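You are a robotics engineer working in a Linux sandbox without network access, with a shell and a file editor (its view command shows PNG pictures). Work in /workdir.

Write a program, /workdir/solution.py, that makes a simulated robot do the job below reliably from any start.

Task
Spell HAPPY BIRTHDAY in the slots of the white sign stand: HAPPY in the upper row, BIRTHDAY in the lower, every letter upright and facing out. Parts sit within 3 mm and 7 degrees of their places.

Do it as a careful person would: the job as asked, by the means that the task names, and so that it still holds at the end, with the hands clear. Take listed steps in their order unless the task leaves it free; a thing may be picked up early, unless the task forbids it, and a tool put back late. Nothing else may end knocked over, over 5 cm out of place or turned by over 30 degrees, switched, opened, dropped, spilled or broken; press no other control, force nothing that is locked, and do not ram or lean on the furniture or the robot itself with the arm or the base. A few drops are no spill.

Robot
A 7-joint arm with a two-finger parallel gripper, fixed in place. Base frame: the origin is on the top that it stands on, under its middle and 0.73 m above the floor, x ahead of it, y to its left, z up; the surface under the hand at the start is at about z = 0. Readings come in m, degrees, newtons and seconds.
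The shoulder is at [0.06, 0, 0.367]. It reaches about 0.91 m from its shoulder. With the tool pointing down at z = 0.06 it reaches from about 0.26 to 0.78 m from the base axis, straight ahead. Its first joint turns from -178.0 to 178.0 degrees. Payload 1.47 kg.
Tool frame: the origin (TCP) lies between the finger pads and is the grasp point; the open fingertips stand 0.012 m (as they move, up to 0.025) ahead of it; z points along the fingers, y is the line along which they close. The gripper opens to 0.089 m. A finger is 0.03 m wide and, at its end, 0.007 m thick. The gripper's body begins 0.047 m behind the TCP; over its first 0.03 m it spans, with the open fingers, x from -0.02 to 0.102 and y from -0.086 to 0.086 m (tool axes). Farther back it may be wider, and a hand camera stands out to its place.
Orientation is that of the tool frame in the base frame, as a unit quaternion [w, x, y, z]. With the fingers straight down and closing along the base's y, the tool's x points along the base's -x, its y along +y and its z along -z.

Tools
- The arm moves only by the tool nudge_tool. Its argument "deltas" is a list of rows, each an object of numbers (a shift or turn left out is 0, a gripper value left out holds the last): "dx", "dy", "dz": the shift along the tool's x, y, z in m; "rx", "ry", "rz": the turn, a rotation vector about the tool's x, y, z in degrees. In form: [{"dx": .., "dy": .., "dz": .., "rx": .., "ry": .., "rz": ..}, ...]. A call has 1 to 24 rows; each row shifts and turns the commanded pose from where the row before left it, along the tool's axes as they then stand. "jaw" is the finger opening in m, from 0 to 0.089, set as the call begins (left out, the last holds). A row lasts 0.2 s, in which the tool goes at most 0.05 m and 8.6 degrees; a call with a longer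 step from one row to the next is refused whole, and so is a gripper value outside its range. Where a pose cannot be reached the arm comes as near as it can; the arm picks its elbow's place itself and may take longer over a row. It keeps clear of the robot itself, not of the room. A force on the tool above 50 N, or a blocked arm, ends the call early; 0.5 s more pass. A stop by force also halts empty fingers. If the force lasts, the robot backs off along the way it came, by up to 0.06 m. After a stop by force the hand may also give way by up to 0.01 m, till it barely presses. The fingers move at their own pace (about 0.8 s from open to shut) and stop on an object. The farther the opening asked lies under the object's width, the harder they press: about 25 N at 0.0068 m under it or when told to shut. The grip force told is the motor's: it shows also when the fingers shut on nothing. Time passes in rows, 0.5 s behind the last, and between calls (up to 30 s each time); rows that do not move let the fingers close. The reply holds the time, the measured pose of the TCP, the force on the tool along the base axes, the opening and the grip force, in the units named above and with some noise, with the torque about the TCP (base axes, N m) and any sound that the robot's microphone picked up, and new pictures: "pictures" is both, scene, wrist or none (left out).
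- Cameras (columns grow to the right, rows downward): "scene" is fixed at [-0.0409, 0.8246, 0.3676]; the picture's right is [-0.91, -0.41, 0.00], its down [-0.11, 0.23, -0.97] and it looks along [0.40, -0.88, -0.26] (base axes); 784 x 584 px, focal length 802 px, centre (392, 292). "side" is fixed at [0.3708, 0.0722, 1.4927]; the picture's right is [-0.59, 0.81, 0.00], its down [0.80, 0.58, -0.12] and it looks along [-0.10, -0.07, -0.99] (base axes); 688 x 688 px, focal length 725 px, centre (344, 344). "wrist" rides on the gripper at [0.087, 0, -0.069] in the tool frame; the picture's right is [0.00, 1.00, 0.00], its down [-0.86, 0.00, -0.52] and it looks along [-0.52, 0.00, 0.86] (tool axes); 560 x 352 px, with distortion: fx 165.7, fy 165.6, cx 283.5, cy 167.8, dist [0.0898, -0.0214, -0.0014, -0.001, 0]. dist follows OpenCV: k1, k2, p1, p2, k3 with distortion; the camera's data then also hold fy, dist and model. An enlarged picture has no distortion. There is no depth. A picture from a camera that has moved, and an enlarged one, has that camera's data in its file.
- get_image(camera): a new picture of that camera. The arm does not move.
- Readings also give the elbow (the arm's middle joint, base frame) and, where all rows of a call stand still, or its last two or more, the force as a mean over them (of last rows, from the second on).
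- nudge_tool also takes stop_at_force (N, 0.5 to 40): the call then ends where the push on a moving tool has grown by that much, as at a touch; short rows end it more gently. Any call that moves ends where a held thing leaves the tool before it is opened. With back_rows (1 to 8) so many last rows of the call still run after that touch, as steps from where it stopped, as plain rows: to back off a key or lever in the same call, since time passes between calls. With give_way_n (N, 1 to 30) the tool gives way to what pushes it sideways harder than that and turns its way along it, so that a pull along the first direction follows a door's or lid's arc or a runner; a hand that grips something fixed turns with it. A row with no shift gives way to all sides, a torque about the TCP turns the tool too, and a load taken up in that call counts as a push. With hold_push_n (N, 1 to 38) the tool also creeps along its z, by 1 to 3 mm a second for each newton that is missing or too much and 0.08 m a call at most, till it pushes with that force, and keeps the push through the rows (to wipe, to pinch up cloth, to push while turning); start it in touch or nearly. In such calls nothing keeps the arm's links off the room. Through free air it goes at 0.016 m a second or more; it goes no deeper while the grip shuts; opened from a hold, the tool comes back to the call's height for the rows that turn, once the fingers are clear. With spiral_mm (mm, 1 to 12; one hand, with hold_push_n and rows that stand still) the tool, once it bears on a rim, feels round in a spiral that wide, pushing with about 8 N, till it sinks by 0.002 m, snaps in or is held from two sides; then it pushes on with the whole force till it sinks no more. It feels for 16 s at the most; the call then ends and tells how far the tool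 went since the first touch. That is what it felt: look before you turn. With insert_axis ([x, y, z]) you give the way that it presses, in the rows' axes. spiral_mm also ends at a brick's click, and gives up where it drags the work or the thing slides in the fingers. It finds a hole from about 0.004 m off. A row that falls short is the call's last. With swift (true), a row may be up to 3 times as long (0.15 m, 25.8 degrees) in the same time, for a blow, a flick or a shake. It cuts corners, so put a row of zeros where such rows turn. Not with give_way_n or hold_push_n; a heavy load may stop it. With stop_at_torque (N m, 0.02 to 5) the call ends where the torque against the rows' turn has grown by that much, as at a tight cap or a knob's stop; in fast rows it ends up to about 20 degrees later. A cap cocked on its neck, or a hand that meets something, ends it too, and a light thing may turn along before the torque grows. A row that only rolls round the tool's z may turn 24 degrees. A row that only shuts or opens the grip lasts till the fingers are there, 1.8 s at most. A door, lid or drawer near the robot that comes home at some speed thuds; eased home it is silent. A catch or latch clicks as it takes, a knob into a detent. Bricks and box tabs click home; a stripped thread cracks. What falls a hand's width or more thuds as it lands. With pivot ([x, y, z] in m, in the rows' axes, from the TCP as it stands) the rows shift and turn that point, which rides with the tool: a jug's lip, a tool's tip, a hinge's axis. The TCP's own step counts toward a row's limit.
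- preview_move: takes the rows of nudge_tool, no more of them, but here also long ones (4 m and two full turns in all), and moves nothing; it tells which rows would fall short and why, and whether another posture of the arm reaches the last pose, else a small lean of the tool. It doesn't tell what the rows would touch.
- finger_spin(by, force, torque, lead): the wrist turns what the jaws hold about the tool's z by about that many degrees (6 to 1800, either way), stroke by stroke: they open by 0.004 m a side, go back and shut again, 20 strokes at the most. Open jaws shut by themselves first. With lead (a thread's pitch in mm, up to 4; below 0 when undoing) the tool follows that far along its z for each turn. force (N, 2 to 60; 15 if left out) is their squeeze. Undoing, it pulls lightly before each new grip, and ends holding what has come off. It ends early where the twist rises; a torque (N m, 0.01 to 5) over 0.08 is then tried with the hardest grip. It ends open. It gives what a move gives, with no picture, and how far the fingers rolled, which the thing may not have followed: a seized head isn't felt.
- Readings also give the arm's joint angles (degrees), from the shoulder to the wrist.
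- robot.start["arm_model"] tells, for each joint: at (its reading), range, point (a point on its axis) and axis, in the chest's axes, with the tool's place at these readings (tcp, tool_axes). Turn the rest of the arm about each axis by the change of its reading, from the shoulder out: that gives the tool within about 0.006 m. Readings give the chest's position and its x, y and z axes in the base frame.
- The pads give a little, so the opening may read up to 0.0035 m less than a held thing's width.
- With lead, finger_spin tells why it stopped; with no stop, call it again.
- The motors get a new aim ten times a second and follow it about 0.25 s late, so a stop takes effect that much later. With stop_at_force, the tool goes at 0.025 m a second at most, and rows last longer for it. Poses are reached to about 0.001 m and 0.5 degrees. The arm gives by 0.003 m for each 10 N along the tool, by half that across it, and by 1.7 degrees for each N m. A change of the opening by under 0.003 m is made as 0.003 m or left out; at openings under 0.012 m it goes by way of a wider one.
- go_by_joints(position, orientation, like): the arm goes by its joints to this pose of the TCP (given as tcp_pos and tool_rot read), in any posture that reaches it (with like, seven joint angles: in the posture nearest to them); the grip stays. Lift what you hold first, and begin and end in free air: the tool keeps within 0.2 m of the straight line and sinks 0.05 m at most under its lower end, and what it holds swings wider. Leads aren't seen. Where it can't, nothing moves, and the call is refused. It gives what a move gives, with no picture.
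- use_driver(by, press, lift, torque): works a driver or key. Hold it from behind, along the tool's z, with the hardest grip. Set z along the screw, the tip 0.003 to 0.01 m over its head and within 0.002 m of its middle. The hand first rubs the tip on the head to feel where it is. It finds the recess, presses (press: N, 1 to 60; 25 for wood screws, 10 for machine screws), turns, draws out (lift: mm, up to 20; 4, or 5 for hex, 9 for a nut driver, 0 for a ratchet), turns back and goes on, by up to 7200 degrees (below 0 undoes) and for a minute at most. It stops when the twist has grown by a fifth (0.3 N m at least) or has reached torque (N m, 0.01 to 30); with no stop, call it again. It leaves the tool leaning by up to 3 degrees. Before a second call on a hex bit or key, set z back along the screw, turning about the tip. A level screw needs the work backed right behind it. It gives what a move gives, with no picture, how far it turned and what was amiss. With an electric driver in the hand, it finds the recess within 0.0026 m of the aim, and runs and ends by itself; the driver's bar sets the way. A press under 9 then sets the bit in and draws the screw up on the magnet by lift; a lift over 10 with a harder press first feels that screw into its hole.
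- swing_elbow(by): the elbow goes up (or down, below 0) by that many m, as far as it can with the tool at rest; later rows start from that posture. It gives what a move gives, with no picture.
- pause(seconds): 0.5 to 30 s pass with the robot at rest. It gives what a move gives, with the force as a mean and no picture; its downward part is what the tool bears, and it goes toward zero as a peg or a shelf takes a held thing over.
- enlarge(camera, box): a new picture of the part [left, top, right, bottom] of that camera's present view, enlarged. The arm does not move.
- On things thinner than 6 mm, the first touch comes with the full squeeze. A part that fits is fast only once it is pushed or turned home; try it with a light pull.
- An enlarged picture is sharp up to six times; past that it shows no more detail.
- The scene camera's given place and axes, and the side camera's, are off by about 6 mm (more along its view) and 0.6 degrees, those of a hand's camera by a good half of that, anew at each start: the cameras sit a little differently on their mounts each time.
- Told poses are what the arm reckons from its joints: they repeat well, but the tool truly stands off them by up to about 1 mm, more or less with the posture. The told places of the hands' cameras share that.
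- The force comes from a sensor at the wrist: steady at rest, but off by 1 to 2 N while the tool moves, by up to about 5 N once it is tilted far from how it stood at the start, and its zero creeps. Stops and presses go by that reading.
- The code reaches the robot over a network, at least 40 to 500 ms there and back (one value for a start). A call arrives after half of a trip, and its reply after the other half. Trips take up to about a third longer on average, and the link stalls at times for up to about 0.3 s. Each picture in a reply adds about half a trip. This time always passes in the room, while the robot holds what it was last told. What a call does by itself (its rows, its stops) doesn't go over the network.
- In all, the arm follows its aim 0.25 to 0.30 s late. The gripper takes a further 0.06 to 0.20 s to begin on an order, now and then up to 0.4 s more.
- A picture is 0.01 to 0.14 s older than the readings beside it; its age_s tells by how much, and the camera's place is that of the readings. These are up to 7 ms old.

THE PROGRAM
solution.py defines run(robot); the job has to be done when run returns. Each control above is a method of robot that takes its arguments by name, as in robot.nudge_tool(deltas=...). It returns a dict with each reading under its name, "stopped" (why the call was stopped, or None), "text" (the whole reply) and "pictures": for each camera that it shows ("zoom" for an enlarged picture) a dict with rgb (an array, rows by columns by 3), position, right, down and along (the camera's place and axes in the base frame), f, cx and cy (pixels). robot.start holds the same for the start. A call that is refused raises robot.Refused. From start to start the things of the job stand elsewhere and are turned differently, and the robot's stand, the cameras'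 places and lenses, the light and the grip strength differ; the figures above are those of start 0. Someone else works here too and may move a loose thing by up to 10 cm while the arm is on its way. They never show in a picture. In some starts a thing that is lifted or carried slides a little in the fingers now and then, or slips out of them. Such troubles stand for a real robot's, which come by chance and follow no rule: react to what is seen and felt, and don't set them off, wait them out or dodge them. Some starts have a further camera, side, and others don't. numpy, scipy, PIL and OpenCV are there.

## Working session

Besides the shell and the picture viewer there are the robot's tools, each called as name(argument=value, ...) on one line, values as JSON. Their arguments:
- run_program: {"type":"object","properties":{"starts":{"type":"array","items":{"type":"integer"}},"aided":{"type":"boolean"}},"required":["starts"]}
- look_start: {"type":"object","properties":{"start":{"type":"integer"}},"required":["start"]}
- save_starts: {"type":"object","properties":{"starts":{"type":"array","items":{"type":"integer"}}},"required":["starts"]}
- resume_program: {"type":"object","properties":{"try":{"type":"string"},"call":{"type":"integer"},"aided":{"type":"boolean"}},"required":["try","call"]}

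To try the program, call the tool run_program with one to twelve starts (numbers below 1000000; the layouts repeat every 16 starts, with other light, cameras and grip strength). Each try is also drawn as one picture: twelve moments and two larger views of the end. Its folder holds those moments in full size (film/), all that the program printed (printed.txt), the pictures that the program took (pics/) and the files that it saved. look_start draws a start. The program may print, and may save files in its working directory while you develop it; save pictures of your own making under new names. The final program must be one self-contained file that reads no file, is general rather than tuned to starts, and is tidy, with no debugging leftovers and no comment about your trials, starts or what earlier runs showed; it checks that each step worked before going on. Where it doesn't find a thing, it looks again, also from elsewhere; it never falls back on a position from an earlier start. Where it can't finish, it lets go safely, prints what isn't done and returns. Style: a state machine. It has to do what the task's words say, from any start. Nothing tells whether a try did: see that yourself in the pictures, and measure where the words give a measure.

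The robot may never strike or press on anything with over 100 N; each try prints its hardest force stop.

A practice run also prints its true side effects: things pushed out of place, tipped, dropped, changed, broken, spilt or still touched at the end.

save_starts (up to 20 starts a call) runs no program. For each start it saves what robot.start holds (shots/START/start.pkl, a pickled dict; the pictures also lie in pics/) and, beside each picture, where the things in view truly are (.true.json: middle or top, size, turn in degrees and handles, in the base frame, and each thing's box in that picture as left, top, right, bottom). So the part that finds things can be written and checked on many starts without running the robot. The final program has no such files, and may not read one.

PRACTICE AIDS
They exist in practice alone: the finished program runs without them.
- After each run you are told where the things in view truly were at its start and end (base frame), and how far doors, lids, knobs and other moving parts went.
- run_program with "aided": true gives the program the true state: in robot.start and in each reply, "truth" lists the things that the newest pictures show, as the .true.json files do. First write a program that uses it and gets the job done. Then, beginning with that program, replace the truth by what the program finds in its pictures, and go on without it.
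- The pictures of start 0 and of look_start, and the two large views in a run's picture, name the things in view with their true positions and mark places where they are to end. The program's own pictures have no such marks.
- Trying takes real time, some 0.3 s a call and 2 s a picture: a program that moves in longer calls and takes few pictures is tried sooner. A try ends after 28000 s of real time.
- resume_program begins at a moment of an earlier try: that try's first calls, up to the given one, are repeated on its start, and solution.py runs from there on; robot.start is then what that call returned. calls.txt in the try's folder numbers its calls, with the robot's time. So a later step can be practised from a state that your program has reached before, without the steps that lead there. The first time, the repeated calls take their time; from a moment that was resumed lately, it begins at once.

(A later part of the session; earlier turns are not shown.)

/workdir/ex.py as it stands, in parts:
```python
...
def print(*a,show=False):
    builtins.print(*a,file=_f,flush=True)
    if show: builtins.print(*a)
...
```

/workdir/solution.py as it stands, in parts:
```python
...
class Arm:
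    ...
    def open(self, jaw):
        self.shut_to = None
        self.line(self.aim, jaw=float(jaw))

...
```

View /workdir/v/final_faces_0.png

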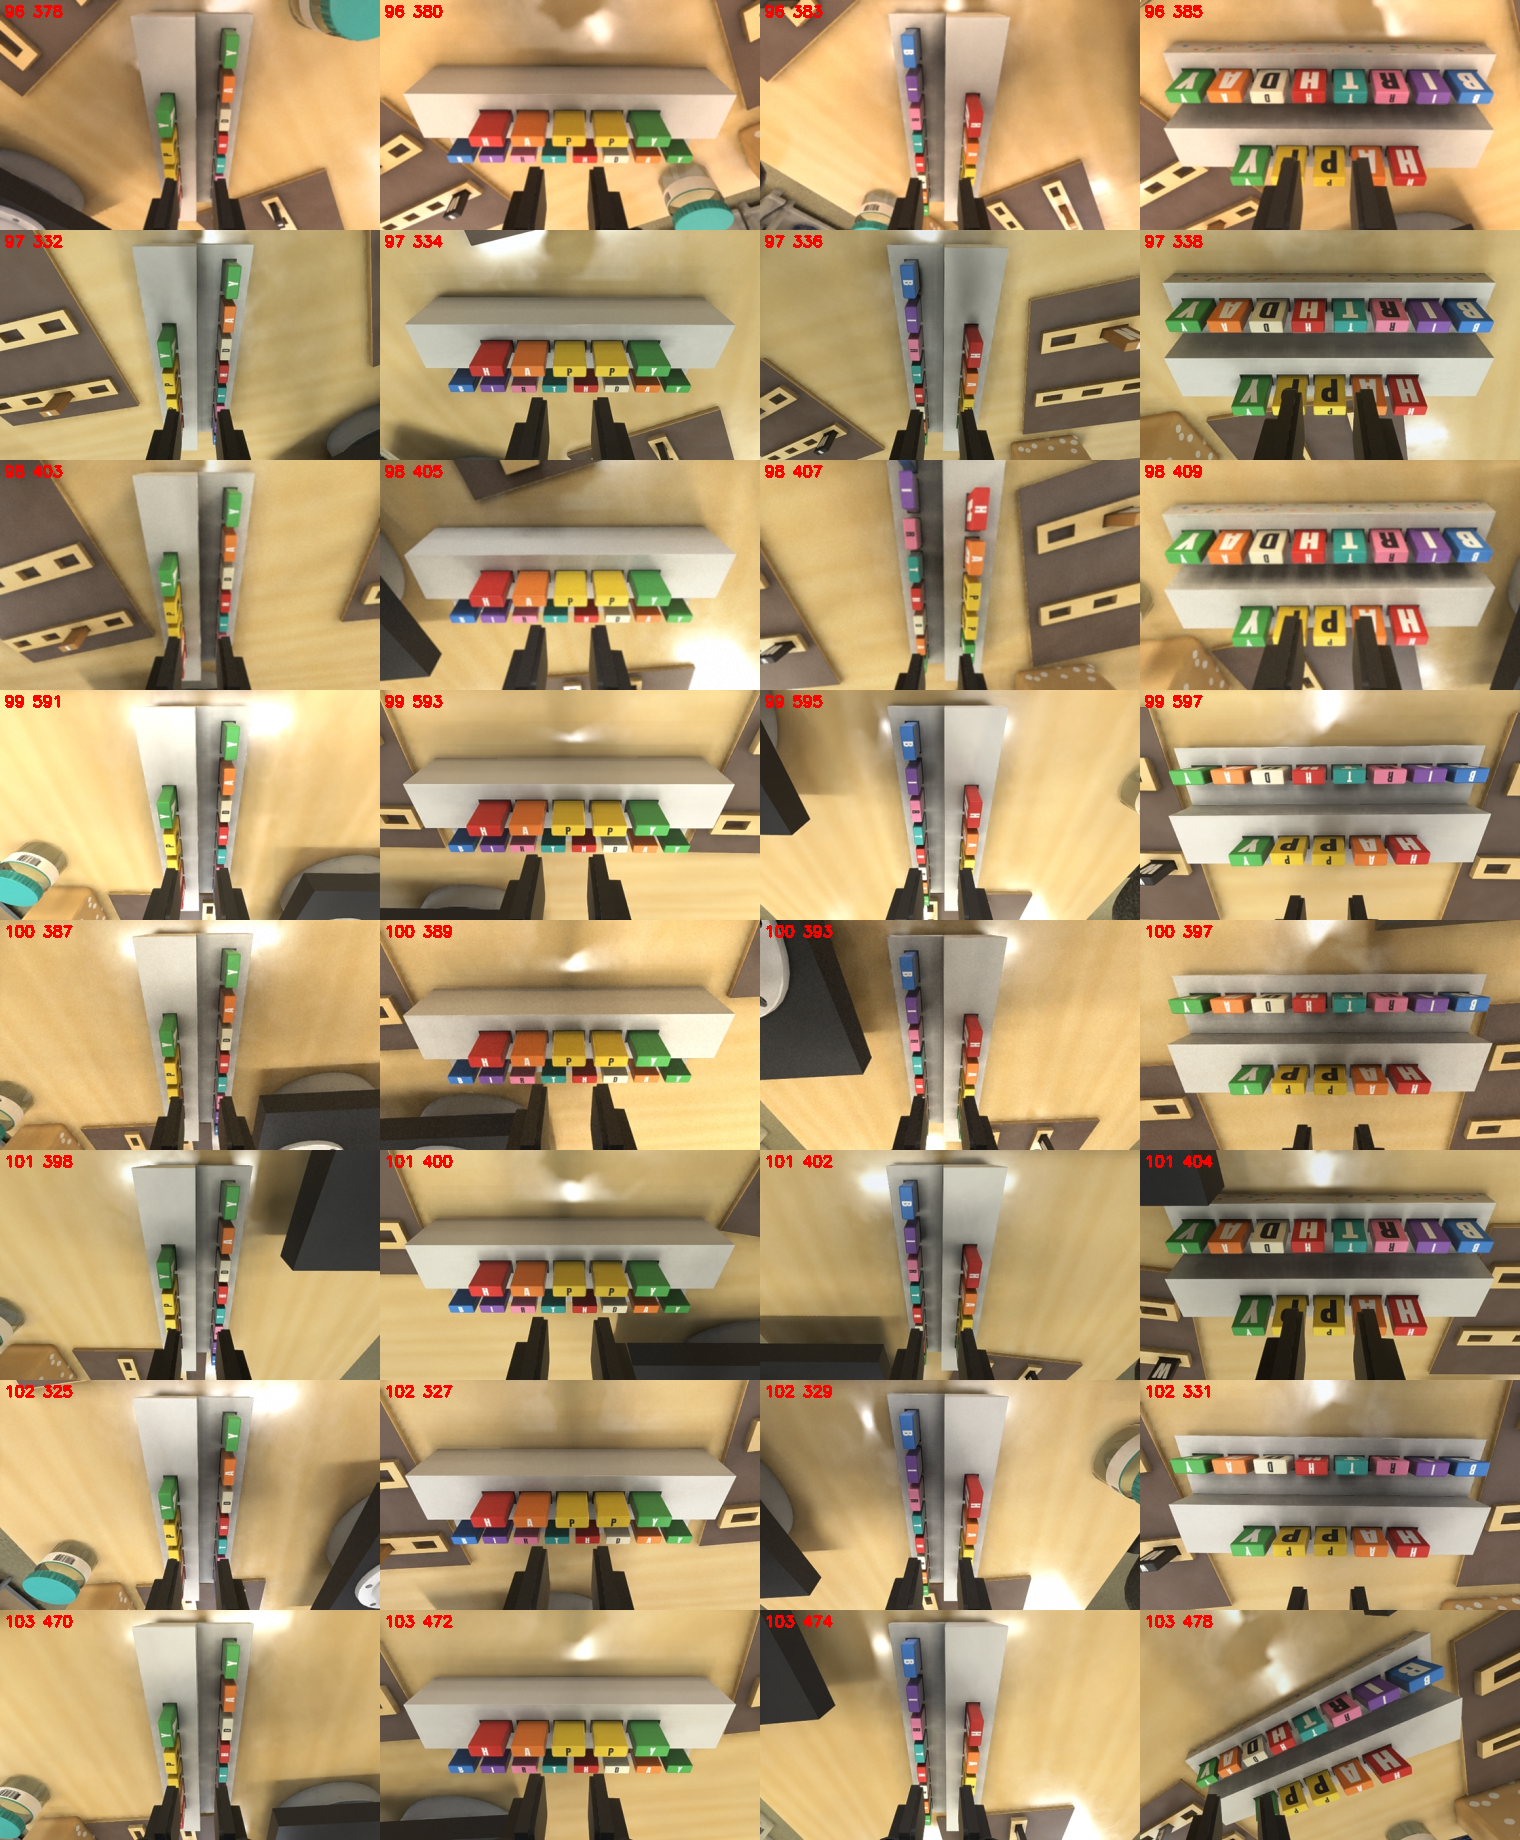

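View /workdir/v/final_faces_1.png

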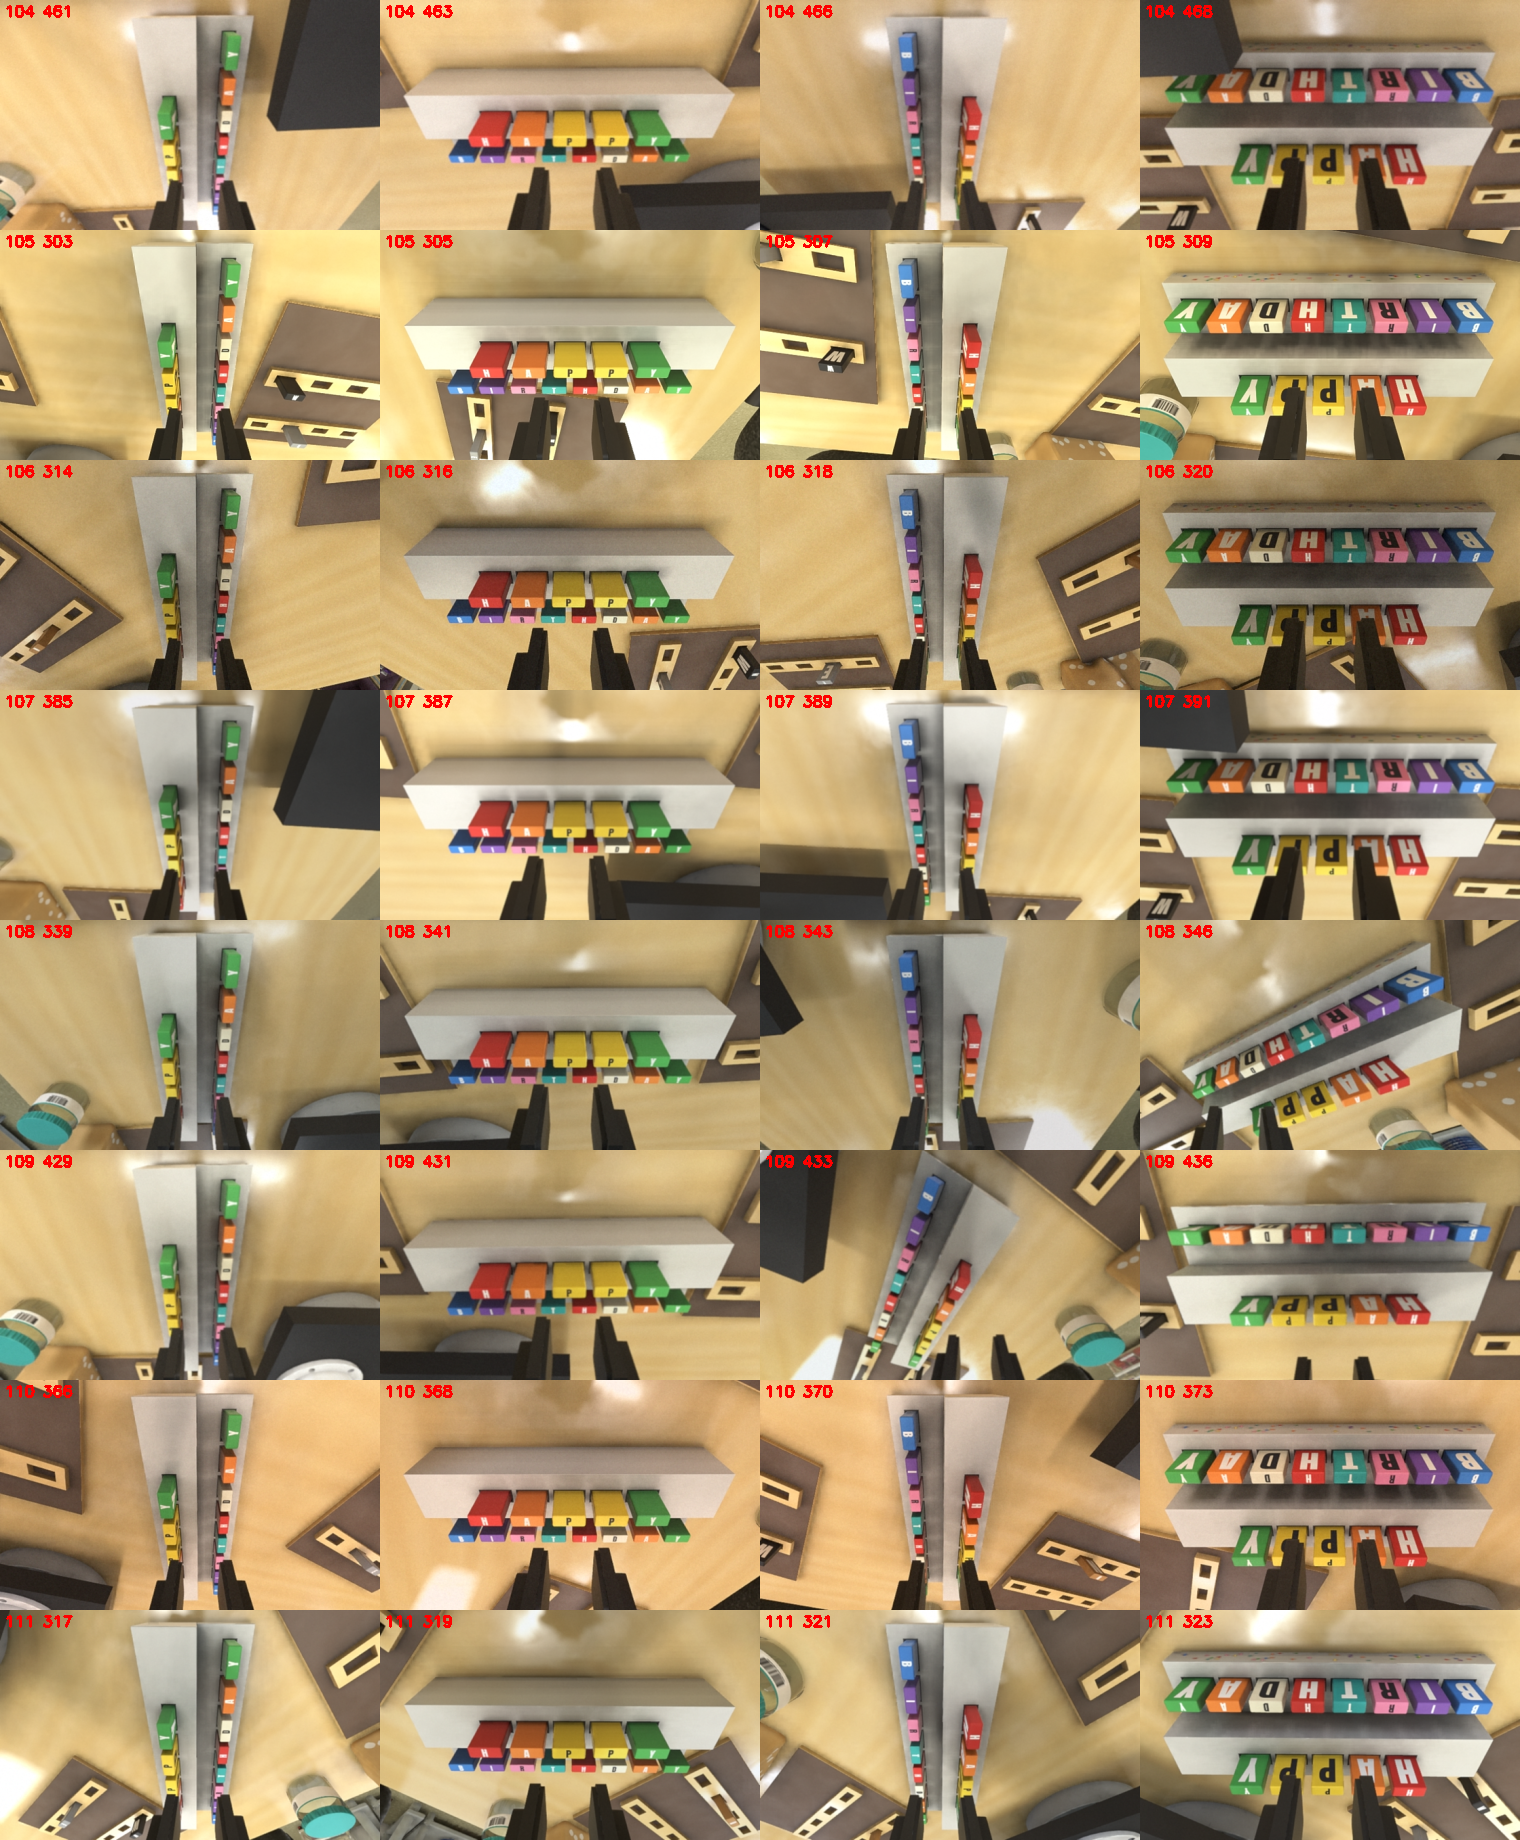

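```bash
cd /workdir && for d in runs/033_start* runs/034_start*; do echo "== $d $(wc -l < $d/calls.txt) $(tail -1 $d/calls.txt)"; cat $d/printed.txt; done; grep -n "print(" solution.py; sed -n 1400,1815p solution.py
```

```text
== runs/033_start100 350 350 660.0 s go_by_joints
== runs/033_start101 361 361 624.1 s go_by_joints
== runs/033_start102 289 289 590.5 s go_by_joints
== runs/033_start103 430 430 816.4 s go_by_joints
== runs/033_start104 417 417 785.3 s go_by_joints
PICK: the fingers cannot get down to the tile
== runs/033_start105 270 270 494.3 s go_by_joints
== runs/033_start106 280 280 500.4 s go_by_joints
== runs/033_start107 344 344 702.4 s go_by_joints
== runs/033_start96 339 339 676.0 s go_by_joints
== runs/033_start97 298 298 517.2 s go_by_joints
== runs/033_start98 361 361 671.9 s go_by_joints
== runs/033_start99 544 544 1077.9 s go_by_joints
CARRY: the tile has slipped out of the fingers
PUT_DOWN: the tile has slipped out of the fingers
PICK: the tile has slipped out of the fingers
== runs/034_start108 306 306 611.6 s go_by_joints
== runs/034_start109 383 383 732.2 s go_by_joints
== runs/034_start110 331 331 597.4 s go_by_joints
== runs/034_start111 284 284 534.6 s go_by_joints
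726:def read_print(views, frame, height, boxes):
751:    scores = np.array([sum(read_print(views, frame @ flip @ place, height, boxes) for place, height in PRINTS)
1377:                print(f"{state.name}: {setback}")
1806:                print(f"Not done: the {letter}, letter {index + 1} of {word}, is not known to be in its slot.")
    def planner(self, tile, movable=()):
        others = [other for other in self.tiles if not other.seated and other not in (tile, *movable)]
        berths = [(other.frame, BERTH) for other in others if other.located]
        occupied = self.occupied + [other.frame for other in others if not other.located]
        return Planner(self.things(tile, *movable) + berths, self.clutter, self.boards, tile.tried, self.blocked,
                       occupied, [other.frame for other in movable])

    def must_wait(self, tile):
        """Whether the tile is to be kept out of the way of another that has yet to be gripped."""
        return any(tile in other.set_aside for other in self.tiles if other.setbacks < MAX_SETBACKS)

    def move_stand(self, frame):
        self.stand = pose((*frame[:2, 3], 0), (0, 0, heading(frame)))
        for tile in self.tiles:
            if tile.seated:
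                tile.frame = self.seat(tile)

    def refit(self, views, tile, frame, spreads):
        """Fit a tile near a pose: its frame there, and the share of its edges that the views bear out."""
        boxes = grown(self.things(tile), 0.0003)
        model = BlockModel([tile.colour, *palette_at(views, frame, boxes)[:3]])
        best, most = frame, 0.0
        for spread in spreads:
            found, support, _ = fit(views, model, frame, spread, boxes)
            if support > most + 0.04:
                best, most = found, support
            if most > 0.85:
                break
        return best, most

    def settle(self, views, tile, frame):
        """Fit a tile near a guessed pose: its frame or None, and the views in which no unknown thing hides it."""
        frame, _ = self.refit(views, tile, frame, GUESSED)
        supports = [self.refit([view], tile, frame, MEASURED)[1] for view in views]
        clear = [view for view, support in zip(views, supports) if support > max(supports) - 0.3]
        frame, support = self.refit(clear, tile, frame, GUESSED)
        return frame if len(clear) > 1 and support > 0.5 else None, clear

    def recognise(self, views, tile, frame, turns):
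        """The pose that its letter gives the tile, or None if what the views show at this pose is another thing."""
        boxes = grown(self.things(tile), 0.0003)
        reading = read_tile(views, frame, boxes, turns)
        score, frame = reading[tile.letter]
        reads = score > -0.15 and lead(reading, tile.letter) > -0.1
        return frame if reads and any(akin(colour, tile.colour) > 0.3
                                      for colour in palette_at(views, frame, boxes)) else None

    # ------------------------------------------------------------ looking

    def look_over(self, tools):
        return [self.arm.look() for tool in tools if self.arm.visit([[tool]], like=np.zeros(7))]

    def look_around(self, middle, azimuths, distance, points):
        """Enlarged views of the points from several sides of a place on the table."""
        return [self.arm.look(points) for azimuth in azimuths
                if self.arm.visit([*vantages(middle, azimuth, distance, (8,), (0, 30, -30)),
                                   *vantages(middle, azimuth, 0.06)])]

    def look_at_stand(self, frame):
        boxes = [*STAND_BOXES, *((SEATS[tile.place], TILE) for tile in self.tiles if tile.seated)]
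        return self.look_around(frame, (0, 90, 180, 270), 0.15, bounds(placed(frame, boxes), 0.01))

    def find_stand(self, views):
        """Look at the likely places from four sides. The first success also tells how the camera sits."""
        mount_spread = [0.002, 0.002, 0.003, 0.4, 0.4, 0.4] if self.stand is None else [0] * 6
        for score, frame in stand_candidates(views):
            close = self.look_at_stand(frame) if score > 0.2 else []
            if len(close) >= 2:
                frame, support, change = fit(close, self.stand_model(), frame, [0.005, 0.005, 0, 0, 0, 2],
                                             mount_spread=mount_spread)
                if support > 0.55:
                    self.arm.mount = self.arm.mount @ change
                    for view in views:
                        view.mount = self.arm.mount
                    self.move_stand(frame)
                    return True
        return False

    def read_board(self, board, slant):
        """Look at a board from both sides; keep it and its tiles if it holds any."""
        views = [self.arm.look(bounds([(board @ rack @ shift(z=0.02), half + 0.004 + [0, 0, 0.022])], 0.005))
                 for azimuth in (slant - 90, slant + 90)
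                 if self.arm.visit(vantages(board, azimuth, 0.17, (15, 0), (0, 25, -25, 70, -70)))
                 for rack, half in RACKS]
        found = {}
        for spread in (0.006, 0.003):
            for i, pocket in enumerate(POCKETS):
                boxes = placed(board, RACKS + [(other, TILE + spread / 2) for other in POCKETS if other is not pocket])
                palette = palette_at(views, board @ pocket, boxes)[:3]
                if palette and i not in found:
                    frame, support, _ = fit(views, BlockModel(palette), board @ pocket,
                                            [spread, spread, 0.002, 1.5, 1.5, 3], boxes)
                    reading = read_tile(views, frame, boxes, SYMMETRIES[:2])
                    if support > 0.5 and max(score for score, _ in reading.values()) > 0.1:
                        found[i] = Tile(frame, palette_at(views, frame, boxes)[:3] or palette, reading)
            if len(found) < 3:
                return
            board = overlay(np.array([POCKETS[i][:3, 3] for i in found]),
                            np.array([tile.frame[:3, 3] for tile in found.values()]))
        self.boards.append(board)
        self.tiles += found.values()

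    def assign(self):
        """Give each place the tile that reads most like its letter; tell whether all places have one."""
        if not self.tiles:
            return False
        leads = np.array([[lead(tile.reading, letter) for tile in self.tiles] for letter, _ in SLOTS])
        for place, i in zip(*linear_sum_assignment(-np.maximum(leads, -0.05))):
            if leads[place, i] > -0.02:
                self.tiles[i].place, self.tiles[i].frame = place, self.tiles[i].reading[SLOTS[place][0]][1]
        return sum(tile.place is not None for tile in self.tiles) == len(SLOTS)

    def follow_boards(self, views):
        """Where a board has been moved, take note of its new place and that of the tiles on it."""
        found = [frame @ turn(z=flip) for score, frame in board_candidates(views) if score > 0.2 for flip in (0, 180)]
        for i, board in enumerate(self.boards):
            now = at_height(next((frame for frame in found if near(frame, board, 0.15, 60)), board), board[2, 3])
            if not near(now, board, 0.012, 5):
                self.boards[i] = now
                for tile in self.tiles:
                    if any(near(tile.frame, board @ pocket, 0.012, 181) for pocket in POCKETS):
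                        tile.frame = now @ inv(board) @ tile.frame

    def look_again(self):
        """Take the overview anew and see whether the stand, the boards or other things have been moved."""
        self.arm.open(JAW_MAX)
        views = self.look_over([view.tool for view in self.overview])
        self.stand_in_doubt = False
        if views:
            self.find_stand(views)
            self.follow_boards(views)
            self.clutter = np.maximum(self.clutter, clutter_map(views, self.things(), least_area=0.003))
        return views

    def measure_hold(self):
        """See how the tile sits in the fingers, between whose faces it may have slid and turned."""
        arm, across = self.arm, np.abs(self.hold[1, :3]) > 0.7
        spreads = [[*np.where(across, 0.0007, slide), *np.where(across, twist, 0.5)]
                   for slide, twist in ((0.001, 1.5), (0.004, 4), (0.008, 15))]
        held = arm.tool @ self.hold
        held, support = self.refit([arm.look(bounds([(held, TILE)], 0.012))], self.tile, held, spreads)
        if support > 0.45:
            self.hold = inv(arm.tool) @ held
        return support > 0.45

    def sight_slot(self):
        """The frame of the held tile's slot as it is seen from here, or None."""
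        slot = SLOTS[self.tile.place][1]
        view = self.arm.look(bounds([(self.stand @ slot, np.array([0.06, 0.05, 0]))]))
        for off, twist, enough in ((0.0015, 0.4, 0.6), (0.008, 3, 0.8)):
            stand, support, _ = fit([view], self.stand_model(), self.stand, [off, off, 0.001, 0.15, 0.15, twist],
                                    [(self.arm.tool @ self.hold, TILE + 0.001)])
            if support > enough and near(stand @ slot, self.stand @ slot, SLOT_PITCH / 2, 15):
                self.move_stand(stand)
                return stand @ slot
        return None

    def push_in(self, slot, force):
        """Push the held tile down from just above a slot; tell whether it is deep enough to be let go.

        After a touch on the slot's bevel the hand gives way towards the middle, so a second push may go in.
        """
        arm, unloaded = self.arm, self.arm.push

        def depth(tool):
            return -apply(inv(slot) @ tool @ self.hold, [0, 0, -TILE[2]])[2]

        def push(to, step, limit):
            arm.line(shift(z=depth(arm.aim) - to) @ arm.aim, step=step, stop_at_force=limit)

        push(0.005, 0.001, force)
        if arm.stopped and depth(arm.tool) > 0.0007 and arm.push < unloaded + 2:
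            push(0.006, 0.001, force)
        if not arm.stopped:
            push(SLOT_DEPTH - 0.0005, 0.0015, force + 1)
        return depth(arm.tool) > (0.0065 if arm.stopped else 0.003)

    def sits_well(self, views, tile):
        frame, support = self.refit(views, tile, tile.frame, IN_SLOT)
        return support > 0.45 and near(frame, tile.frame, 0.0028, 5.5)

    # ------------------------------------------------------------ the states

    def survey(self):
        """Look over the table, each time from other places, and find the stand."""
        if self.rounds[State.SURVEY] > MAX_SURVEYS:
            return State.FINISH
        aside = turn(z=(0, 12, -12)[(self.rounds[State.SURVEY] - 1) % 3])
        self.overview = self.look_over([aside @ tool for tool in OVERVIEW])
        return State.TAKE_STOCK if self.overview and self.find_stand(self.overview) else State.SURVEY

    def take_stock(self):
        """Find the boards and read their tiles."""
        self.boards, self.tiles = [], []
        for score, board in board_candidates(self.overview):
            if len(self.boards) < 2 and score > 0.2:
                self.read_board(board, slant=(0, 20, -20)[(self.rounds[State.TAKE_STOCK] - 1) % 3])
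        self.clutter = clutter_map(self.overview, self.things(), least_area=0.001)
        return State.CHOOSE if self.assign() or self.rounds[State.SURVEY] == MAX_SURVEYS else State.SURVEY

    def choose(self):
        """Choose the tile to deal with next."""
        if self.stand_in_doubt:
            return State.REVIEW
        waiting = [tile for tile in self.tiles if tile.place is not None and not tile.seated
                   and tile.setbacks < MAX_SETBACKS and not (tile.located and self.must_wait(tile))]
        if not waiting:
            return State.INSPECT
        self.tile = min(waiting, key=Tile.rank)
        if self.tile.located:
            return State.PICK
        self.spots = [self.tile.frame]
        return State.SEARCH if self.tile.frame[2, 3] > 0.11 else State.EXAMINE

    def review(self):
        self.look_again()
        return State.CHOOSE

    def make_room(self):
        """Choose a letter to set aside so that the fingers can get at a tile that is hemmed in."""
        stuck = self.tile
        movable = [tile for tile in self.tiles
                   if tile.located and tile.place is not None and tile is not stuck and tile.setbacks < MAX_SETBACKS
                   and near(tile.frame, stuck.frame, 0.12, 181)
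                   and self.planner(tile).righting_take(tile.frame, to_stand=True)[1] is not None]
        _, take = self.planner(stuck, movable).righting_take(stuck.frame)
        for tile in movable:
            if take is not None and hinders(tile.frame, take):
                stuck.set_aside.append(tile)
                self.tile = tile
                return State.PICK
        stuck.setbacks += 3
        raise Setback(f"there is no room to grip the {stuck.letter}")

    def pick(self):
        """Take the tile: so that it can go into its slot, or else so that it can be stood up."""
        arm, tile = self.arm, self.tile
        planner, upright = self.planner(tile), lean(tile.frame) < 30
        direct = planner.direct_take(tile.frame, self.seat(tile)) if upright and not self.must_wait(tile) else None
        take = direct or planner.righting_take(tile.frame)[1]
        if take is None:
            return State.MAKE_ROOM
        tile.tried.append(take.tool)
        arm.approach(take.tool, take.rise, jaw=take.jaw, stop_at_force=6)
        views = [arm.look(bounds([(tile.frame, TILE)], 0.025))]
        frame, support = self.refit(views, tile, tile.frame, STANDS_ABOUT if upright else MEASURED)
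        if support < 0.45 or self.recognise(views, tile, frame, SYMMETRIES[:1]) is None:
            tile.setbacks += 1
            tile.lose(tile.frame)
            arm.withdraw()
            return State.SEARCH
        tool = frame @ inv(tile.frame) @ take.tool
        width = width_in(inv(take.gripped) @ take.tool)
        tile.lose(frame)
        arm.descend(tool, take.rise)
        if not arm.grab(width, width if direct else take.jaw - JAW_PLAY):
            arm.open(take.jaw)
            raise Setback(f"the {tile.letter} was not gripped")
        by_corners = arm.jaw > width + 0.002
        self.hold = inv(tool) @ frame if by_corners else inv(take.tool) @ take.gripped
        if not arm.withdraw():
            raise Setback(f"the {tile.letter} was not lifted")
        tile.set_aside = []
        return State.CARRY if direct else State.PUT_DOWN

    def carry(self):
        seat = self.seat(self.tile)
        self.arm.approach(seat @ inv(self.hold), seat[:3, 2] * PLACE_RISE)
        return State.INSERT

    def insert(self):
        """Lower the tile gently into its slot; where it meets the rim, lift it, look and aim a little to the side."""
        arm, tile = self.arm, self.tile
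        for nudge, force in zip(NUDGES, TOUCH_FORCES):
            if not self.measure_hold():
                raise Setback(f"the {tile.letter} has slid out of true in the fingers")
            slot = self.sight_slot()
            if slot is None:
                self.stand_in_doubt = True
                raise Setback(f"the slot of the {tile.letter} is not where it was thought to be")
            if self.planner(tile).gap(SHORTFALL @ self.seat(tile) @ inv(self.hold), 2 * TILE[1]) < 0.0005:
                raise Setback(f"the {tile.letter} has slid too far in the fingers")
            hover, above = (slot @ shift(*nudge, TILE[2] + height) @ inv(self.hold)
                            for height in (PLACE_RISE - SLOT_DEPTH, 0.003))
            arm.way_out[0] = hover
            lowered = arm.line(hover, above, step=0.012, stop_at_force=5)
            if not arm.stopped and not near(arm.tool, above, 0.008, 4):
                raise Blocked(f"the arm cannot lower the {tile.letter} to its slot")
            if lowered and self.push_in(slot, force):
                arm.release()
                tile.frame, tile.located, tile.seated = self.seat(tile), True, True
                arm.line(hover, step=0.015)
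                return State.CHECK
            arm.line(hover, step=0.015)
        self.stand_in_doubt = True
        raise Blocked(f"the {tile.letter} does not go into its slot")

    def check(self):
        tile = self.tile
        views = [self.arm.look(bounds([(tile.frame, TILE)], 0.025))]
        self.arm.withdraw()
        if not self.sits_well(views, tile):
            tile.setbacks += 1
            tile.lose(tile.frame)
        return State.CHOOSE

    def back_off(self):
        """After a setback: get the hand clear, and get rid of a held tile so that it can be taken anew."""
        arm, tile = self.arm, self.tile
        if tile is None:
            return State.SURVEY
        tile.setbacks += 1
        if arm.holding and tile.setbacks > MAX_SETBACKS:
            tile.lose(arm.let_go() @ self.hold)
        arm.withdraw()
        return State.PUT_DOWN if arm.holding else State.CHOOSE

    def put_down(self):
        """Put the held tile on a free part of a mat, upright if the grip allows it."""
        arm, tile = self.arm, self.tile
        self.measure_hold()
        planner = self.planner(tile)
        _, rest = planner.best_rest(inv(self.hold))
        if rest is None:
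            rest = planner.any_rest(inv(self.hold), arm.tool @ self.hold)
        if rest is None:
            raise Setback(f"there is no place to put the {tile.letter} down")
        tile.tried.append(rest @ inv(self.hold))
        arm.approach(rest @ inv(self.hold), [0, 0, PICK_RISE], stop_at_force=5)
        measured = self.measure_hold()
        tool = rest @ inv(self.hold)
        arm.way_out[0], above = shift(z=PICK_RISE) @ tool, shift(z=0.007) @ tool
        if any(arm.line(*way, step=0.01, stop_at_force=4) for way in ([arm.way_out[0], above], [above])):
            arm.line(shift(z=-0.006) @ tool, step=0.0007, stop_at_force=2.5)
        elif measured and arm.stopped:
            self.occupied.append(rest)
            raise Setback(f"something lies where the {tile.letter} was to be put down")
        arm.release()
        tile.lose(rest)
        arm.withdraw()
        tile.put_downs += 1
        tile.setbacks += tile.put_downs > 3
        return State.CHOOSE

    def search(self):
        """List the places at which the overview shows something new in the lost tile's colour."""
        tile = self.tile
        views = self.look_again()
        known = [(other.frame, TILE + 0.003) for other in self.tiles if other.located]
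        pockets = [(board @ pocket, TILE + 0.003) for board in self.boards for pocket in POCKETS]
        signs = [akin(view.image, tile.colour) * (1 - cover(view, known)) * (1 - 0.75 * cover(view, pockets))
                 * novelty(view, min(self.overview, key=lambda before: apart(before.tool, view.tool)))
                 for view in views]
        found = tile_candidates(views, signs, relief(self.furnishings()), tile.frame, 4) if views else []
        self.spots = [spot for score, spot in sorted([*found, (0.12, tile.frame)], key=first)[::-1] if score > 0.02]
        return State.EXAMINE

    def examine(self):
        """Look at the next likely spot from all sides, and if the tile is there find out how it lies."""
        tile = self.tile
        if not self.spots:
            tile.setbacks += 1
            return State.SEARCH if tile.setbacks < MAX_SETBACKS else State.CHOOSE
        spot, heights = shift(*self.spots.pop(0)[:2, 3]), relief(self.furnishings())
        top = lookup(heights, cells(bounds([(spot, TILE)], 0.015))).max() + 2 * TILE[2]
        outward = np.degrees(np.arctan2(*(spot[:2, 3] - SHOULDER[:2])[::-1]))
        slant = (0, 30, -30)[tile.setbacks // 2 % 3]
        views = self.look_around(spot, outward + slant + np.arange(45, 360, 90), 0.145,
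                                 bounds([(spot @ shift(z=top / 2), np.array([0.055, 0.055, top / 2]))]))
        poses = [frame for frame in likely_poses(views, spot, tile.colour, heights, self.dice)
                 if not any(other.located and near(other.frame, frame, 0.011, 181) for other in self.tiles)]
        frame = self.settle(views, tile, poses[0])[0] if poses else None
        if frame is not None:
            telling = np.degrees(np.arctan2(*frame[1::-1, 2 if 45 < lean(frame) < 135 else 1]))
            views += self.look_around(shift(*frame[:2, 3]), telling + slant + np.array([0, 180]), 0.18,
                                      bounds([(frame, TILE)], 0.015))
            frame, views = self.settle(views, tile, frame)
        if frame is not None:
            frame = self.recognise(views, tile, frame, SYMMETRIES)
        if frame is None:
            return State.EXAMINE
        tile.located, tile.seated = True, near(frame, self.seat(tile), 0.003, 6)
        tile.frame = self.seat(tile) if tile.seated else frame
        return State.CHOOSE

    def inspect(self):
        """See that every letter still sits in its slot."""
        seated = [tile for tile in self.tiles if tile.seated]
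        if not seated or self.rounds[State.INSPECT] > MAX_INSPECTIONS:
            return State.FINISH
        views = self.look_at_stand(self.stand)
        stand, support, _ = fit(views, self.stand_model(), self.stand, [0.002, 0.002, 0, 0, 0, 0.7])
        if support < 0.5:
            return State.REVIEW
        self.move_stand(stand)
        doubtful = [tile for tile in seated if not self.sits_well(views, tile)]
        for tile in doubtful:
            tile.lose(tile.frame)
        return State.CHOOSE if doubtful else State.FINISH

    def finish(self):
        """Tell what is not done, and leave the hand empty and clear."""
        filled = {tile.place for tile in self.tiles if tile.seated}
        for place, (letter, _) in enumerate(SLOTS):
            if place not in filled:
                word, index = ("BIRTHDAY", place) if place < 8 else ("HAPPY", place - 8)
                print(f"Not done: the {letter}, letter {index + 1} of {word}, is not known to be in its slot.")
        if self.arm.holding:
            self.arm.let_go()
        if self.arm.withdraw():
            self.arm.visit([[tool] for tool in OVERVIEW[1:3]])
        return State.DONE


def run(robot):
    Job(robot).run()
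```

```bash
cd /workdir && sed -n 880,1075p solution.py; python3 - <<'EOF'
import glob,itertools
for r in [f'runs/033_start{s}' for s in range(96,108)]+[f'runs/034_start{s}' for s in range(108,112)]:
    c=[l.split()[3] for l in open(r+'/calls.txt') if len(l.split())>3]
    m={'nudge_tool':'n','go_by_joints':'G','enlarge':'e','get_image':'I','pause':'p','preview_move':'v','swing_elbow':'s'}
    print(r[-8:],''.join(m.get(x,'?') for x in c))
EOF
```

```text
TRAVEL_Z = 0.2
SQUEEZE, JAW_PLAY = 0.008, 0.01


class Setback(Exception):
    """A step did not work out."""


class Dropped(Setback):
    """The tile has left the fingers."""


class Blocked(Setback):
    """Something is in the way of the hand."""


class Arm:
    """Keeps track of the arm's state and turns poses into calls."""

    def __init__(self, robot):
        self.robot = robot
        self.shut_to = None
        self.way_out = []
        self.note(robot.start)
        self.aim = self.tool
        self.lens = robot.start["pictures"]["wrist"]
        self.mount = inv(self.tool) @ camera_pose(self.lens)

    def note(self, reply):
        self.tool = shift(*reply["tcp_pos"])
        self.tool[:3, :3] = Rotation.from_quat(np.roll(reply["tool_rot"], -1)).as_matrix()
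        self.joints = np.array(reply["joint angles"], float)
        self.jaw, self.push, self.stopped = reply["grip_width"], reply["ft_force"][2], reply.get("stopped")
        if self.holding and self.jaw < self.shut_to + 0.002:
            self.shut_to, self.aim = None, self.tool
            raise Dropped("the tile has slipped out of the fingers")

    @property
    def holding(self):
        return self.shut_to is not None

    def arrived(self, target):
        """Whether the last move ended at its target; if not, the next one starts from where the tool is."""
        reached = not self.stopped and near(self.tool, target, 0.003, 2)
        self.aim = target if reached else self.tool
        return reached

    def rows(self, targets, step):
        rows, now = [], self.aim
        for target in targets:
            distance, angle = apart(now, target)
            count = int(np.ceil(max(distance / step, angle / min(8.0, 400 * step), 1)))
            travel, spin = (target[:3, 3] - now[:3, 3]) / count, rotation_of(inv(now) @ target) / count
            for _ in range(count):
                along = now[:3, :3].T @ travel
                rows.append(dict(zip(("dx", "dy", "dz", "rx", "ry", "rz"), map(float, [*along, *spin]))))
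                now = now @ pose(along, spin)
        return rows

    def line(self, *targets, step=0.02, **options):
        """Move straight through the poses; tell whether the last one was reached."""
        rows = self.rows(targets, step)
        for done in range(0, len(rows), 24):
            self.note(self.robot.nudge_tool(deltas=rows[done:done + 24], **options))
            if self.stopped:
                break
        return self.arrived(targets[-1])

    def open(self, jaw):
        self.shut_to = None
        self.line(self.aim, jaw=float(jaw))

    def grab(self, width, widest):
        """Shut the fingers; tell whether they hold something with a width in about this range."""
        self.line(self.aim, jaw=float(width - SQUEEZE))
        if width - 0.0055 < self.jaw < widest + 0.002:
            self.shut_to = width - SQUEEZE
        return self.holding

    def release(self):
        self.open(min(self.jaw + JAW_PLAY, JAW_MAX))

    def jump(self, target, like, splits=4):
        """Go by the joints to a pose; a way that is refused or swings wide is taken in halves."""
        if splits == 0 or bow(self.joints, like) < 0.14:
            quaternion = np.roll(Rotation.from_matrix(target[:3, :3]).as_quat(), 1)
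            try:
                self.note(self.robot.go_by_joints(position=target[:3, 3].tolist(), orientation=quaternion.tolist(),
                                                  like=like.tolist()))
                return self.arrived(target)
            except self.robot.Refused:
                if splits == 0:
                    return False
        middle = (self.joints + like) / 2
        return self.jump(tool_at(middle), middle, splits - 1) and self.jump(target, like, splits - 1)

    def travel(self, target, like):
        """Go by the joints to a pose, in the given posture; tell whether it was reached."""
        stops = [self.joints, *turning_stops(self.joints, like), like]
        legs = [route(start, end) for start, end in zip(stops, stops[1:])]
        if any(leg is None for leg in legs):
            return False
        way = [joints for leg in legs for joints in leg]
        return all(self.jump(tool_at(joints), joints) for joints in way[:-1]) and self.jump(target, like)

    def visit(self, paths, like=None):
        """Travel to the first pose of whichever path suits the arm best, and return that path or None."""
        options = []
        for rank, path in enumerate(paths):
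            costs, starts = plan(path)
            costs = costs + 4 * rank + 0.06 * np.abs(starts - (self.joints if like is None else like)).max(1)
            options += [(costs[i], starts[i], path) for i in np.argsort(costs)[:12:4]]
            if any(option[0] < 45 + 4 * rank for option in options):
                break
        for _, joints, path in sorted(options, key=first)[:6]:
            if self.travel(path[0], joints):
                return path
        return None

    def approach(self, tool, rise, **options):
        """Go to the hover that lies by `rise` above a pose, and keep the way back in mind."""
        path = self.visit(approaches(tool, rise))
        if path is None:
            raise Setback("the arm cannot get there")
        self.way_out = path[1::-1]
        if not self.line(path[1], step=0.015, **options):
            raise Blocked("the way down is blocked")

    def descend(self, tool, rise):
        """Go down gently from the hover to a pose; a touch just short of it will do."""
        self.way_out[0] = shift(*rise) @ tool
        if not self.line(self.way_out[0], tool, step=0.01, stop_at_force=6):
            if not near(self.tool, tool, 0.003, 3):
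                raise Blocked("the fingers cannot get down to the tile")
            self.line(shift(z=0.001) @ self.aim)

    def withdraw(self):
        """Go back up by the way that the hand came down; tell whether it is up."""
        way = [tool for tool in self.way_out if tool[2, 3] > self.tool[2, 3] + 0.001]
        if way and not self.line(*way):
            self.line(at_height(self.aim, way[-1][2, 3]))
        self.way_out = []
        return self.tool[2, 3] > CLEAR_Z

    def let_go(self):
        """Lower a held tile until it touches something, and release it; return the tool's pose there."""
        self.way_out = [at_height(self.aim, max(self.aim[2, 3], TRAVEL_Z))]
        self.line(at_height(self.aim, 0.02), step=0.005, stop_at_force=3)
        self.release()
        return self.tool

    def look(self, points=None):
        """A view from the wrist camera, enlarged to hold the given points."""
        size = np.array(self.lens["rgb"].shape[1::-1])
        box = np.array([[0, 0], size], float)
        if points is not None:
            local = apply(inv(self.tool @ self.mount), points)
            flat = local[:, :2] / np.maximum(local[:, 2:], 0.01)
            square = np.minimum((flat ** 2).sum(1, keepdims=True), 3)
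            k1, k2 = self.lens["dist"][:2]
            pixels = flat * (1 + k1 * square + k2 * square ** 2) * self.lens["f"] + [self.lens["cx"], self.lens["cy"]]
            box = np.array([np.clip(pixels.min(0), 0, size - 40), np.clip(pixels.max(0), 40, size)])
        picture = self.robot.enlarge(camera="wrist", box=box.ravel().tolist())["pictures"]["zoom"]
        return View(picture, self.tool, self.mount, self.jaw)


# ---------------------------------------------------------------- where to put the hand

# The camera, its strut, the box on the back of the gripper and the flange.
HAND_BOXES = [(shift(0.085, 0, -0.07), np.array([0.02, 0.018, 0.023])),
              (shift(0.055, 0, -0.11), np.array([0.02, 0.01, 0.025])),
              (shift(-0.045, 0, -0.11), np.array([0.01, 0.02, 0.02])),
              (shift(z=-0.21), np.array([0.04, 0.04, 0.056]))]
PICK_JAW = 0.034
PICK_RISE, PLACE_RISE = 0.051, 0.072
# The arm stops by itself short of its own base, and a tile that is let go this much too high still drops home.
SHORTFALL = shift(z=0.006)
# The room to leave a loose tile, lest the fingers catch it as well.
BERTH = TILE + [0.002, 0, 0.002]
CLUTTER_TOP, LOOK_Z = 0.165, 0.205
MAX_TILT = 62
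# Places on a board's mat, and the ways in which a tile may stand or lie there.
SPOTS = [shift(x, y, 0.009) for y in (-0.122, 0) for x in (0, -0.07, 0.07)]
STANDING = [turn(z=yaw) @ shift(z=TILE[2]) for yaw in range(0, 360, 30)]
LYING = [turn(z=yaw) @ shift(z=half) @ turn(x=90) @ turn(z=roll + flip)
         for yaw in (90, 270) for roll, half in ((0, TILE[1]), (90, TILE[0])) for flip in (0, 180)]
LYING_DRAWBACK = 400
# Ways in which the closing fingers may turn a tile that they cannot take squarely, the mildest first.
SKEWS = [[np.eye(4)], [turn(z=20), turn(z=-20)],
         [turn(z=40), turn(z=-40), turn(x=20), turn(x=-20), turn(y=20), turn(y=-20)]]
# How to take a tile: the tool's pose, the tile's pose once it is gripped, the opening, and the step up to the hover.
Take = collections.namedtuple("Take", "tool gripped jaw rise")


@functools.cache
_start96 GGeGGeGeGeGeGeGeGeGeGeGeGeGeGeeGeeGGeeGeeGGnennnGneennnnnenGnennnGneennnneennnneennnneennnnnenGnennnGneennnnnenGnennnGneennnnnnenGnennnGneennnnnenGeGeGeGeGeGeGnennnGneennnnnenGnennnGneennnnnenGnennnGneennnnnenGnennnGneennnnnenGnennnGneennnneennnneennnneennnneennnnnenGnennnGneennnnnenGnennnGneennnneennnnnenGnennnGneennnneennnnnenGeGeGeGeG
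_start97 GeGGeGeGeGeGeGeGeGeGeGeGeGeGeeGGGeeGGGeeGeeGGnennnGneennnnnenGnennnGneennnnnenGeGeGeGeGeGeGnennnGneennnnnenGnennnGneennnneennneennnnnenGnennnGneennnnnenGnennnGneennnnnenGnennnGneennnnnenGnennnGneennnnnenGnennnGneennnnnnenGnennnGneennnnnenGnennnGneennnnnenGnennnGneennnnnenGnennnGneennnnnenGeGeGeGeG
_start98 GeGGeGeGeGeGeGeGeGeGeGeGeGeGeeGGGeeGGGeeGeeGnennnGGGGGGneennnnnenGGGGnennnGGGGGneennnnnenGGGGnennnGneennnneennnneennneennneennnneennnnnenGnennnGneennnnnenGnennnGneennnnnenGnennnGneennnnnenGnennnGneennnneennnnnenGnennnGGneennnnnnenGnennnGneennnnnenGnennnGneennnneennnnnenGnennnGneennnnnenGnennnGneennnnnenGGnennnGneennnneennnneennnneennnneennnneennnnnenGeGeGeGeG
_start99 GeGGeGeGeGeGeGeGeGeGeGeGeGeGeeGeeGGeeGGGeeGGGnennnGGGGGneennnnnenGGGnennnGneennnnnenGnennnGneennnnnnenGnennnGneennnnnenGnennnGneennnnnenGnennnGneennnnnenGnennnGneennnnnenGnennnGneennnnnenGnennnGneennnneennnneennnnnenGnennnGnGeGGeGeGeGeGeGeGeGeGeGeGeGeGeGeGeGeGeGeGnennneGnennnnGeGeGeGeGeGeGGGnennneGGGnnGeGeGeGeGeGeGnennneGnennnnGeGeGeGeGeGeGnennneGGnennnnGGeGeGeGeGeGeGnennnnnGeGGeGeGeGeGeGeGeGeGeGeGeGeGeGeGeGeGeGeGGnennnGGneennnnnenGnennnGneennnnnenGnennnGneennnnnenGnennGeGGeGeGeGeGeGeGeGeGeGeGeGeGeGeGeGeGeGeGnennnGneennneennnnnenGeGeGeGeG
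start100 GeGGeGeGeGeGeGeGeGeGeGeGGGeGGGeGeeGGGeeGGGeeGeeGnennnGGGneennnnnnenGGGnennnGGGneennnneennnneennnnnenGGGnennnGGGGGneennnnnenGGGGnennnGneennnnnenGnennnGneennnnnenGGnennnGneennnnnenGnennnGneennnnnnenGnennnGneennnnnenGnennnGneennneennneennnnnenGGGGnennnGGGGGGGGneennnnnenGnennnGneennnnnenGnennnGneennnnnenGnennnGneennneennnnnenGeGeGGGeGeGeGeGeGeGGGeGGGeG
start101 GGeGGeGeGeGeGeGeGeGeGGeGeGeGeGeeGeeGGeeGeeGnennnGneennnneennnneennnnnenGnennnGneennneennnnnenGnennnGneennneennnnnenGnennnGneennnneennnnnenGnennnGneennnneennneennneennneennnneennneennnnnenGeGeGeGeGeGeGnennnGneennnnnenGnennnGneennnnnenGnennnGGGGneennnnnenGGGGnennnGneennnnnnenGnennnGneennnnnenGnennnGneennneennnnnenGnennnGneennneennnnnenGnennnGneennnnnenGeGeGeGeG
start102 GeGGeGeGeGeGeGeGeGeGeGeGeGeGeeGeeGGeeGeeGnennnGneennnnnnenGnennnGneennnnnenGnennnGneennnnnenGnennnGneennnnnenGeGeGeGeGeGeGnennnGneennnnnenGnennnGneennnnnenGnennnGneennnnnenGnennnGneennnnnenGnennnGneennnnnenGnennnGneennnnnenGnennnGneennnnnenGnennnGneennnnnenGnennnGneennnneennnnnenGeGeGeGeG
start103 GeGGeGeGeGeGeGeGeGeGeGeGeGGeGeeGGGeeGGGeeGeeGnennnGGGGneennneennneennnnnenGGGnennnGGGGGneennnnnenGGGGnennnGneennneennneennnnnnenGnennnGneennnnnenGnennnGneennnneennnneennnneennnneennnneennnneennnneennnnnenGeGeGGeGeGeGeGnennneGnennnnGeGeGeGeGeGeGnennnGneennnnnenGnennnGneennnnnenGnennnGneennnnnenGnennnGneennnnnenGnennnGneennnnnnenGnennnGneennneennneennnnnenGnennnGneennnneennnneennnnnenGnennnGneennnnnenGnennnGneennnnnenGeGeGeGGeGG
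start104 GGeGGeGeGeGeGeGeGeGeGGeGeGeGeGeeGGGeeGGGeeGeeGGeGeGeGeGeGeGeGeGeGGeGeGeGeGeeGGGeeGGGeeGeeGGnennnGneennnnnenGnennnGneennnnnenGnennnGneennnnnenGnennnGneennnneennneennnnnenGeGeGeGeGeGeGnennnGneennnneennnnnenGnennnGneennnnnnenGnennnGneennnnnenGnennnGeGeGeGeGeGeGnennnGGGGGGneennnnnenGGGGnennnGneennnnnenGnennnGneennnnnenGnennnGneennnnnenGnennnGneennnnnnenGnennnGneennnnnenGeGeGeGeGeGeGeGeGeGeGeGeGeGeGeGeGeGeGeGeGeGeGeGeG
start105 GeGGeGeGeGeGeGeGeGeGeGeGeGeGeeGeeGGeeGeeGnennnGneennnnnenGnennnGneennnnnenGnennnGneennnnnenGnennnGneennnnnenGnennnGneennnnnenGnennnGneennnnnenGnennnGneennnnnenGnennnGneennnnnenGnennnGneennnnnenGnennnGneennnnnenGnennnGneennnnnenGnennnGneennnnnenGnennnGneennnnnenGeGeGeGeG
start106 GGeGGeGeGeGeGeGeGeGeGeGeGeGeGeeGGGeeGGGeeGnennnGGGneennneennnnnenGGGnennnGneennnnnenGnennnGneennnnnenGnennnGneennnnnenGnennnGneennnnnenGnennnGneennnnnenGnennnGneennnnnenGnennnGneennnnnenGnennnGneennnnnenGnennnGneennnnnenGnennnGneennnnnenGnennnGneennnnnenGnennnGneennnnnenGeGeGeGeG
start107 GGeGGeGeGeGeGeGeGeGeGGeGeGeGeGeeGeeGGeeGGGeeGGGnennnGneennnnnnenGnennnGneennnneennnnnnenGnennnGneennnnnenGnennnGneennnnnenGnennnGneennnnnenGeGeGeGeGeGeGnennnGneennnnnenGnennnGneennneennnneennnneennnnnenGnennnGGGGGneennnnnnenGGGGnennnGneennnnnenGnennnGneennnneennnnnenGnennnGneennnneennnneennnnnenGnennnGneennnnnenGnennnGneennneennnnnenGeGeGeGeG
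start108 GeGGeGeGeGeGeGeGeGeGeGeGeGGeGeeGGGeeGGGeeGeeGnennnGGneennneennnnnenGGGnennnGGGGneennnnnnenGnennnGneennnnnenGnennnGneennnnnenGnennnGneennnnnenGnennnGneennnnnenGnennnGneennneennneennnnnenGnennnGneennnnnenGnennnGneennnnnenGGGGnennnGGGGGneennnnnenGnennnGneennnnnenGnennnGneennnnnenGnennnGneennnnnnenGeGeGeGGeGG
start109 GGeGGeGeGeGeGeGeGeGeGeGeGeGeGeeGeeGGeeGeeGnennnGGGGneennnneennneennnnnenGGGnennnGGGGneennneennneennnnnenGGGnennnGGGGGGneennnnnenGGGGnennnGGGGGneennnnnenGGGGeGeGGGeGGGeGeGeGnennnGGGGneennnnnnenGGGGeGGGeGGGeGGeGGeGeGnennnGneennnnnenGGGnennnGGGGGGGGneennnnnenGnennnGneennnnnenGnennnGneennnnnenGnennnGneennnnnenGnennnGneennnnnenGnennnGneennneennneennneennnnnenGnennnGneennnnnnenGeGeGeGeG
start110 GeGGeGeGeGeGeGeGeGeGeGeGGeGeGeeGGGeeGGGeeGeeGnennnGneennneennneennnnnenGnennnGneennnnnenGnennnGneennnnnenGnennnGneennnnnenGnennnGneennnneennnnnenGnennnGneennnnnenGnennnGneennnnnenGnennnGneennnnnenGnennnGneennnneennnneennnneennnneennnneennnnnenGnennnGneennnneennneennnnnenGnennnGneennnnnenGnennnGneennnnnenGnennnGneennnnnenGeGeGeGeG
start111 GeGGeGeGeGeGeGeGeGeGGeGeGeGeGeeGeeGGeeGeeGnennnGneennnnnenGnennnGneennnnnenGnennnGneennnnnenGnennnGneennnnnenGnennnGneennnnnenGnennnGneennnnnenGnennnGneennnnnenGnennnGneennnnnenGnennnGneennnnnenGnennnGneennnnnenGnennnGneennnneennnnnenGnennnGneennnneennnnnenGnennnGneennnnnnenGeGeGeGeG
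```

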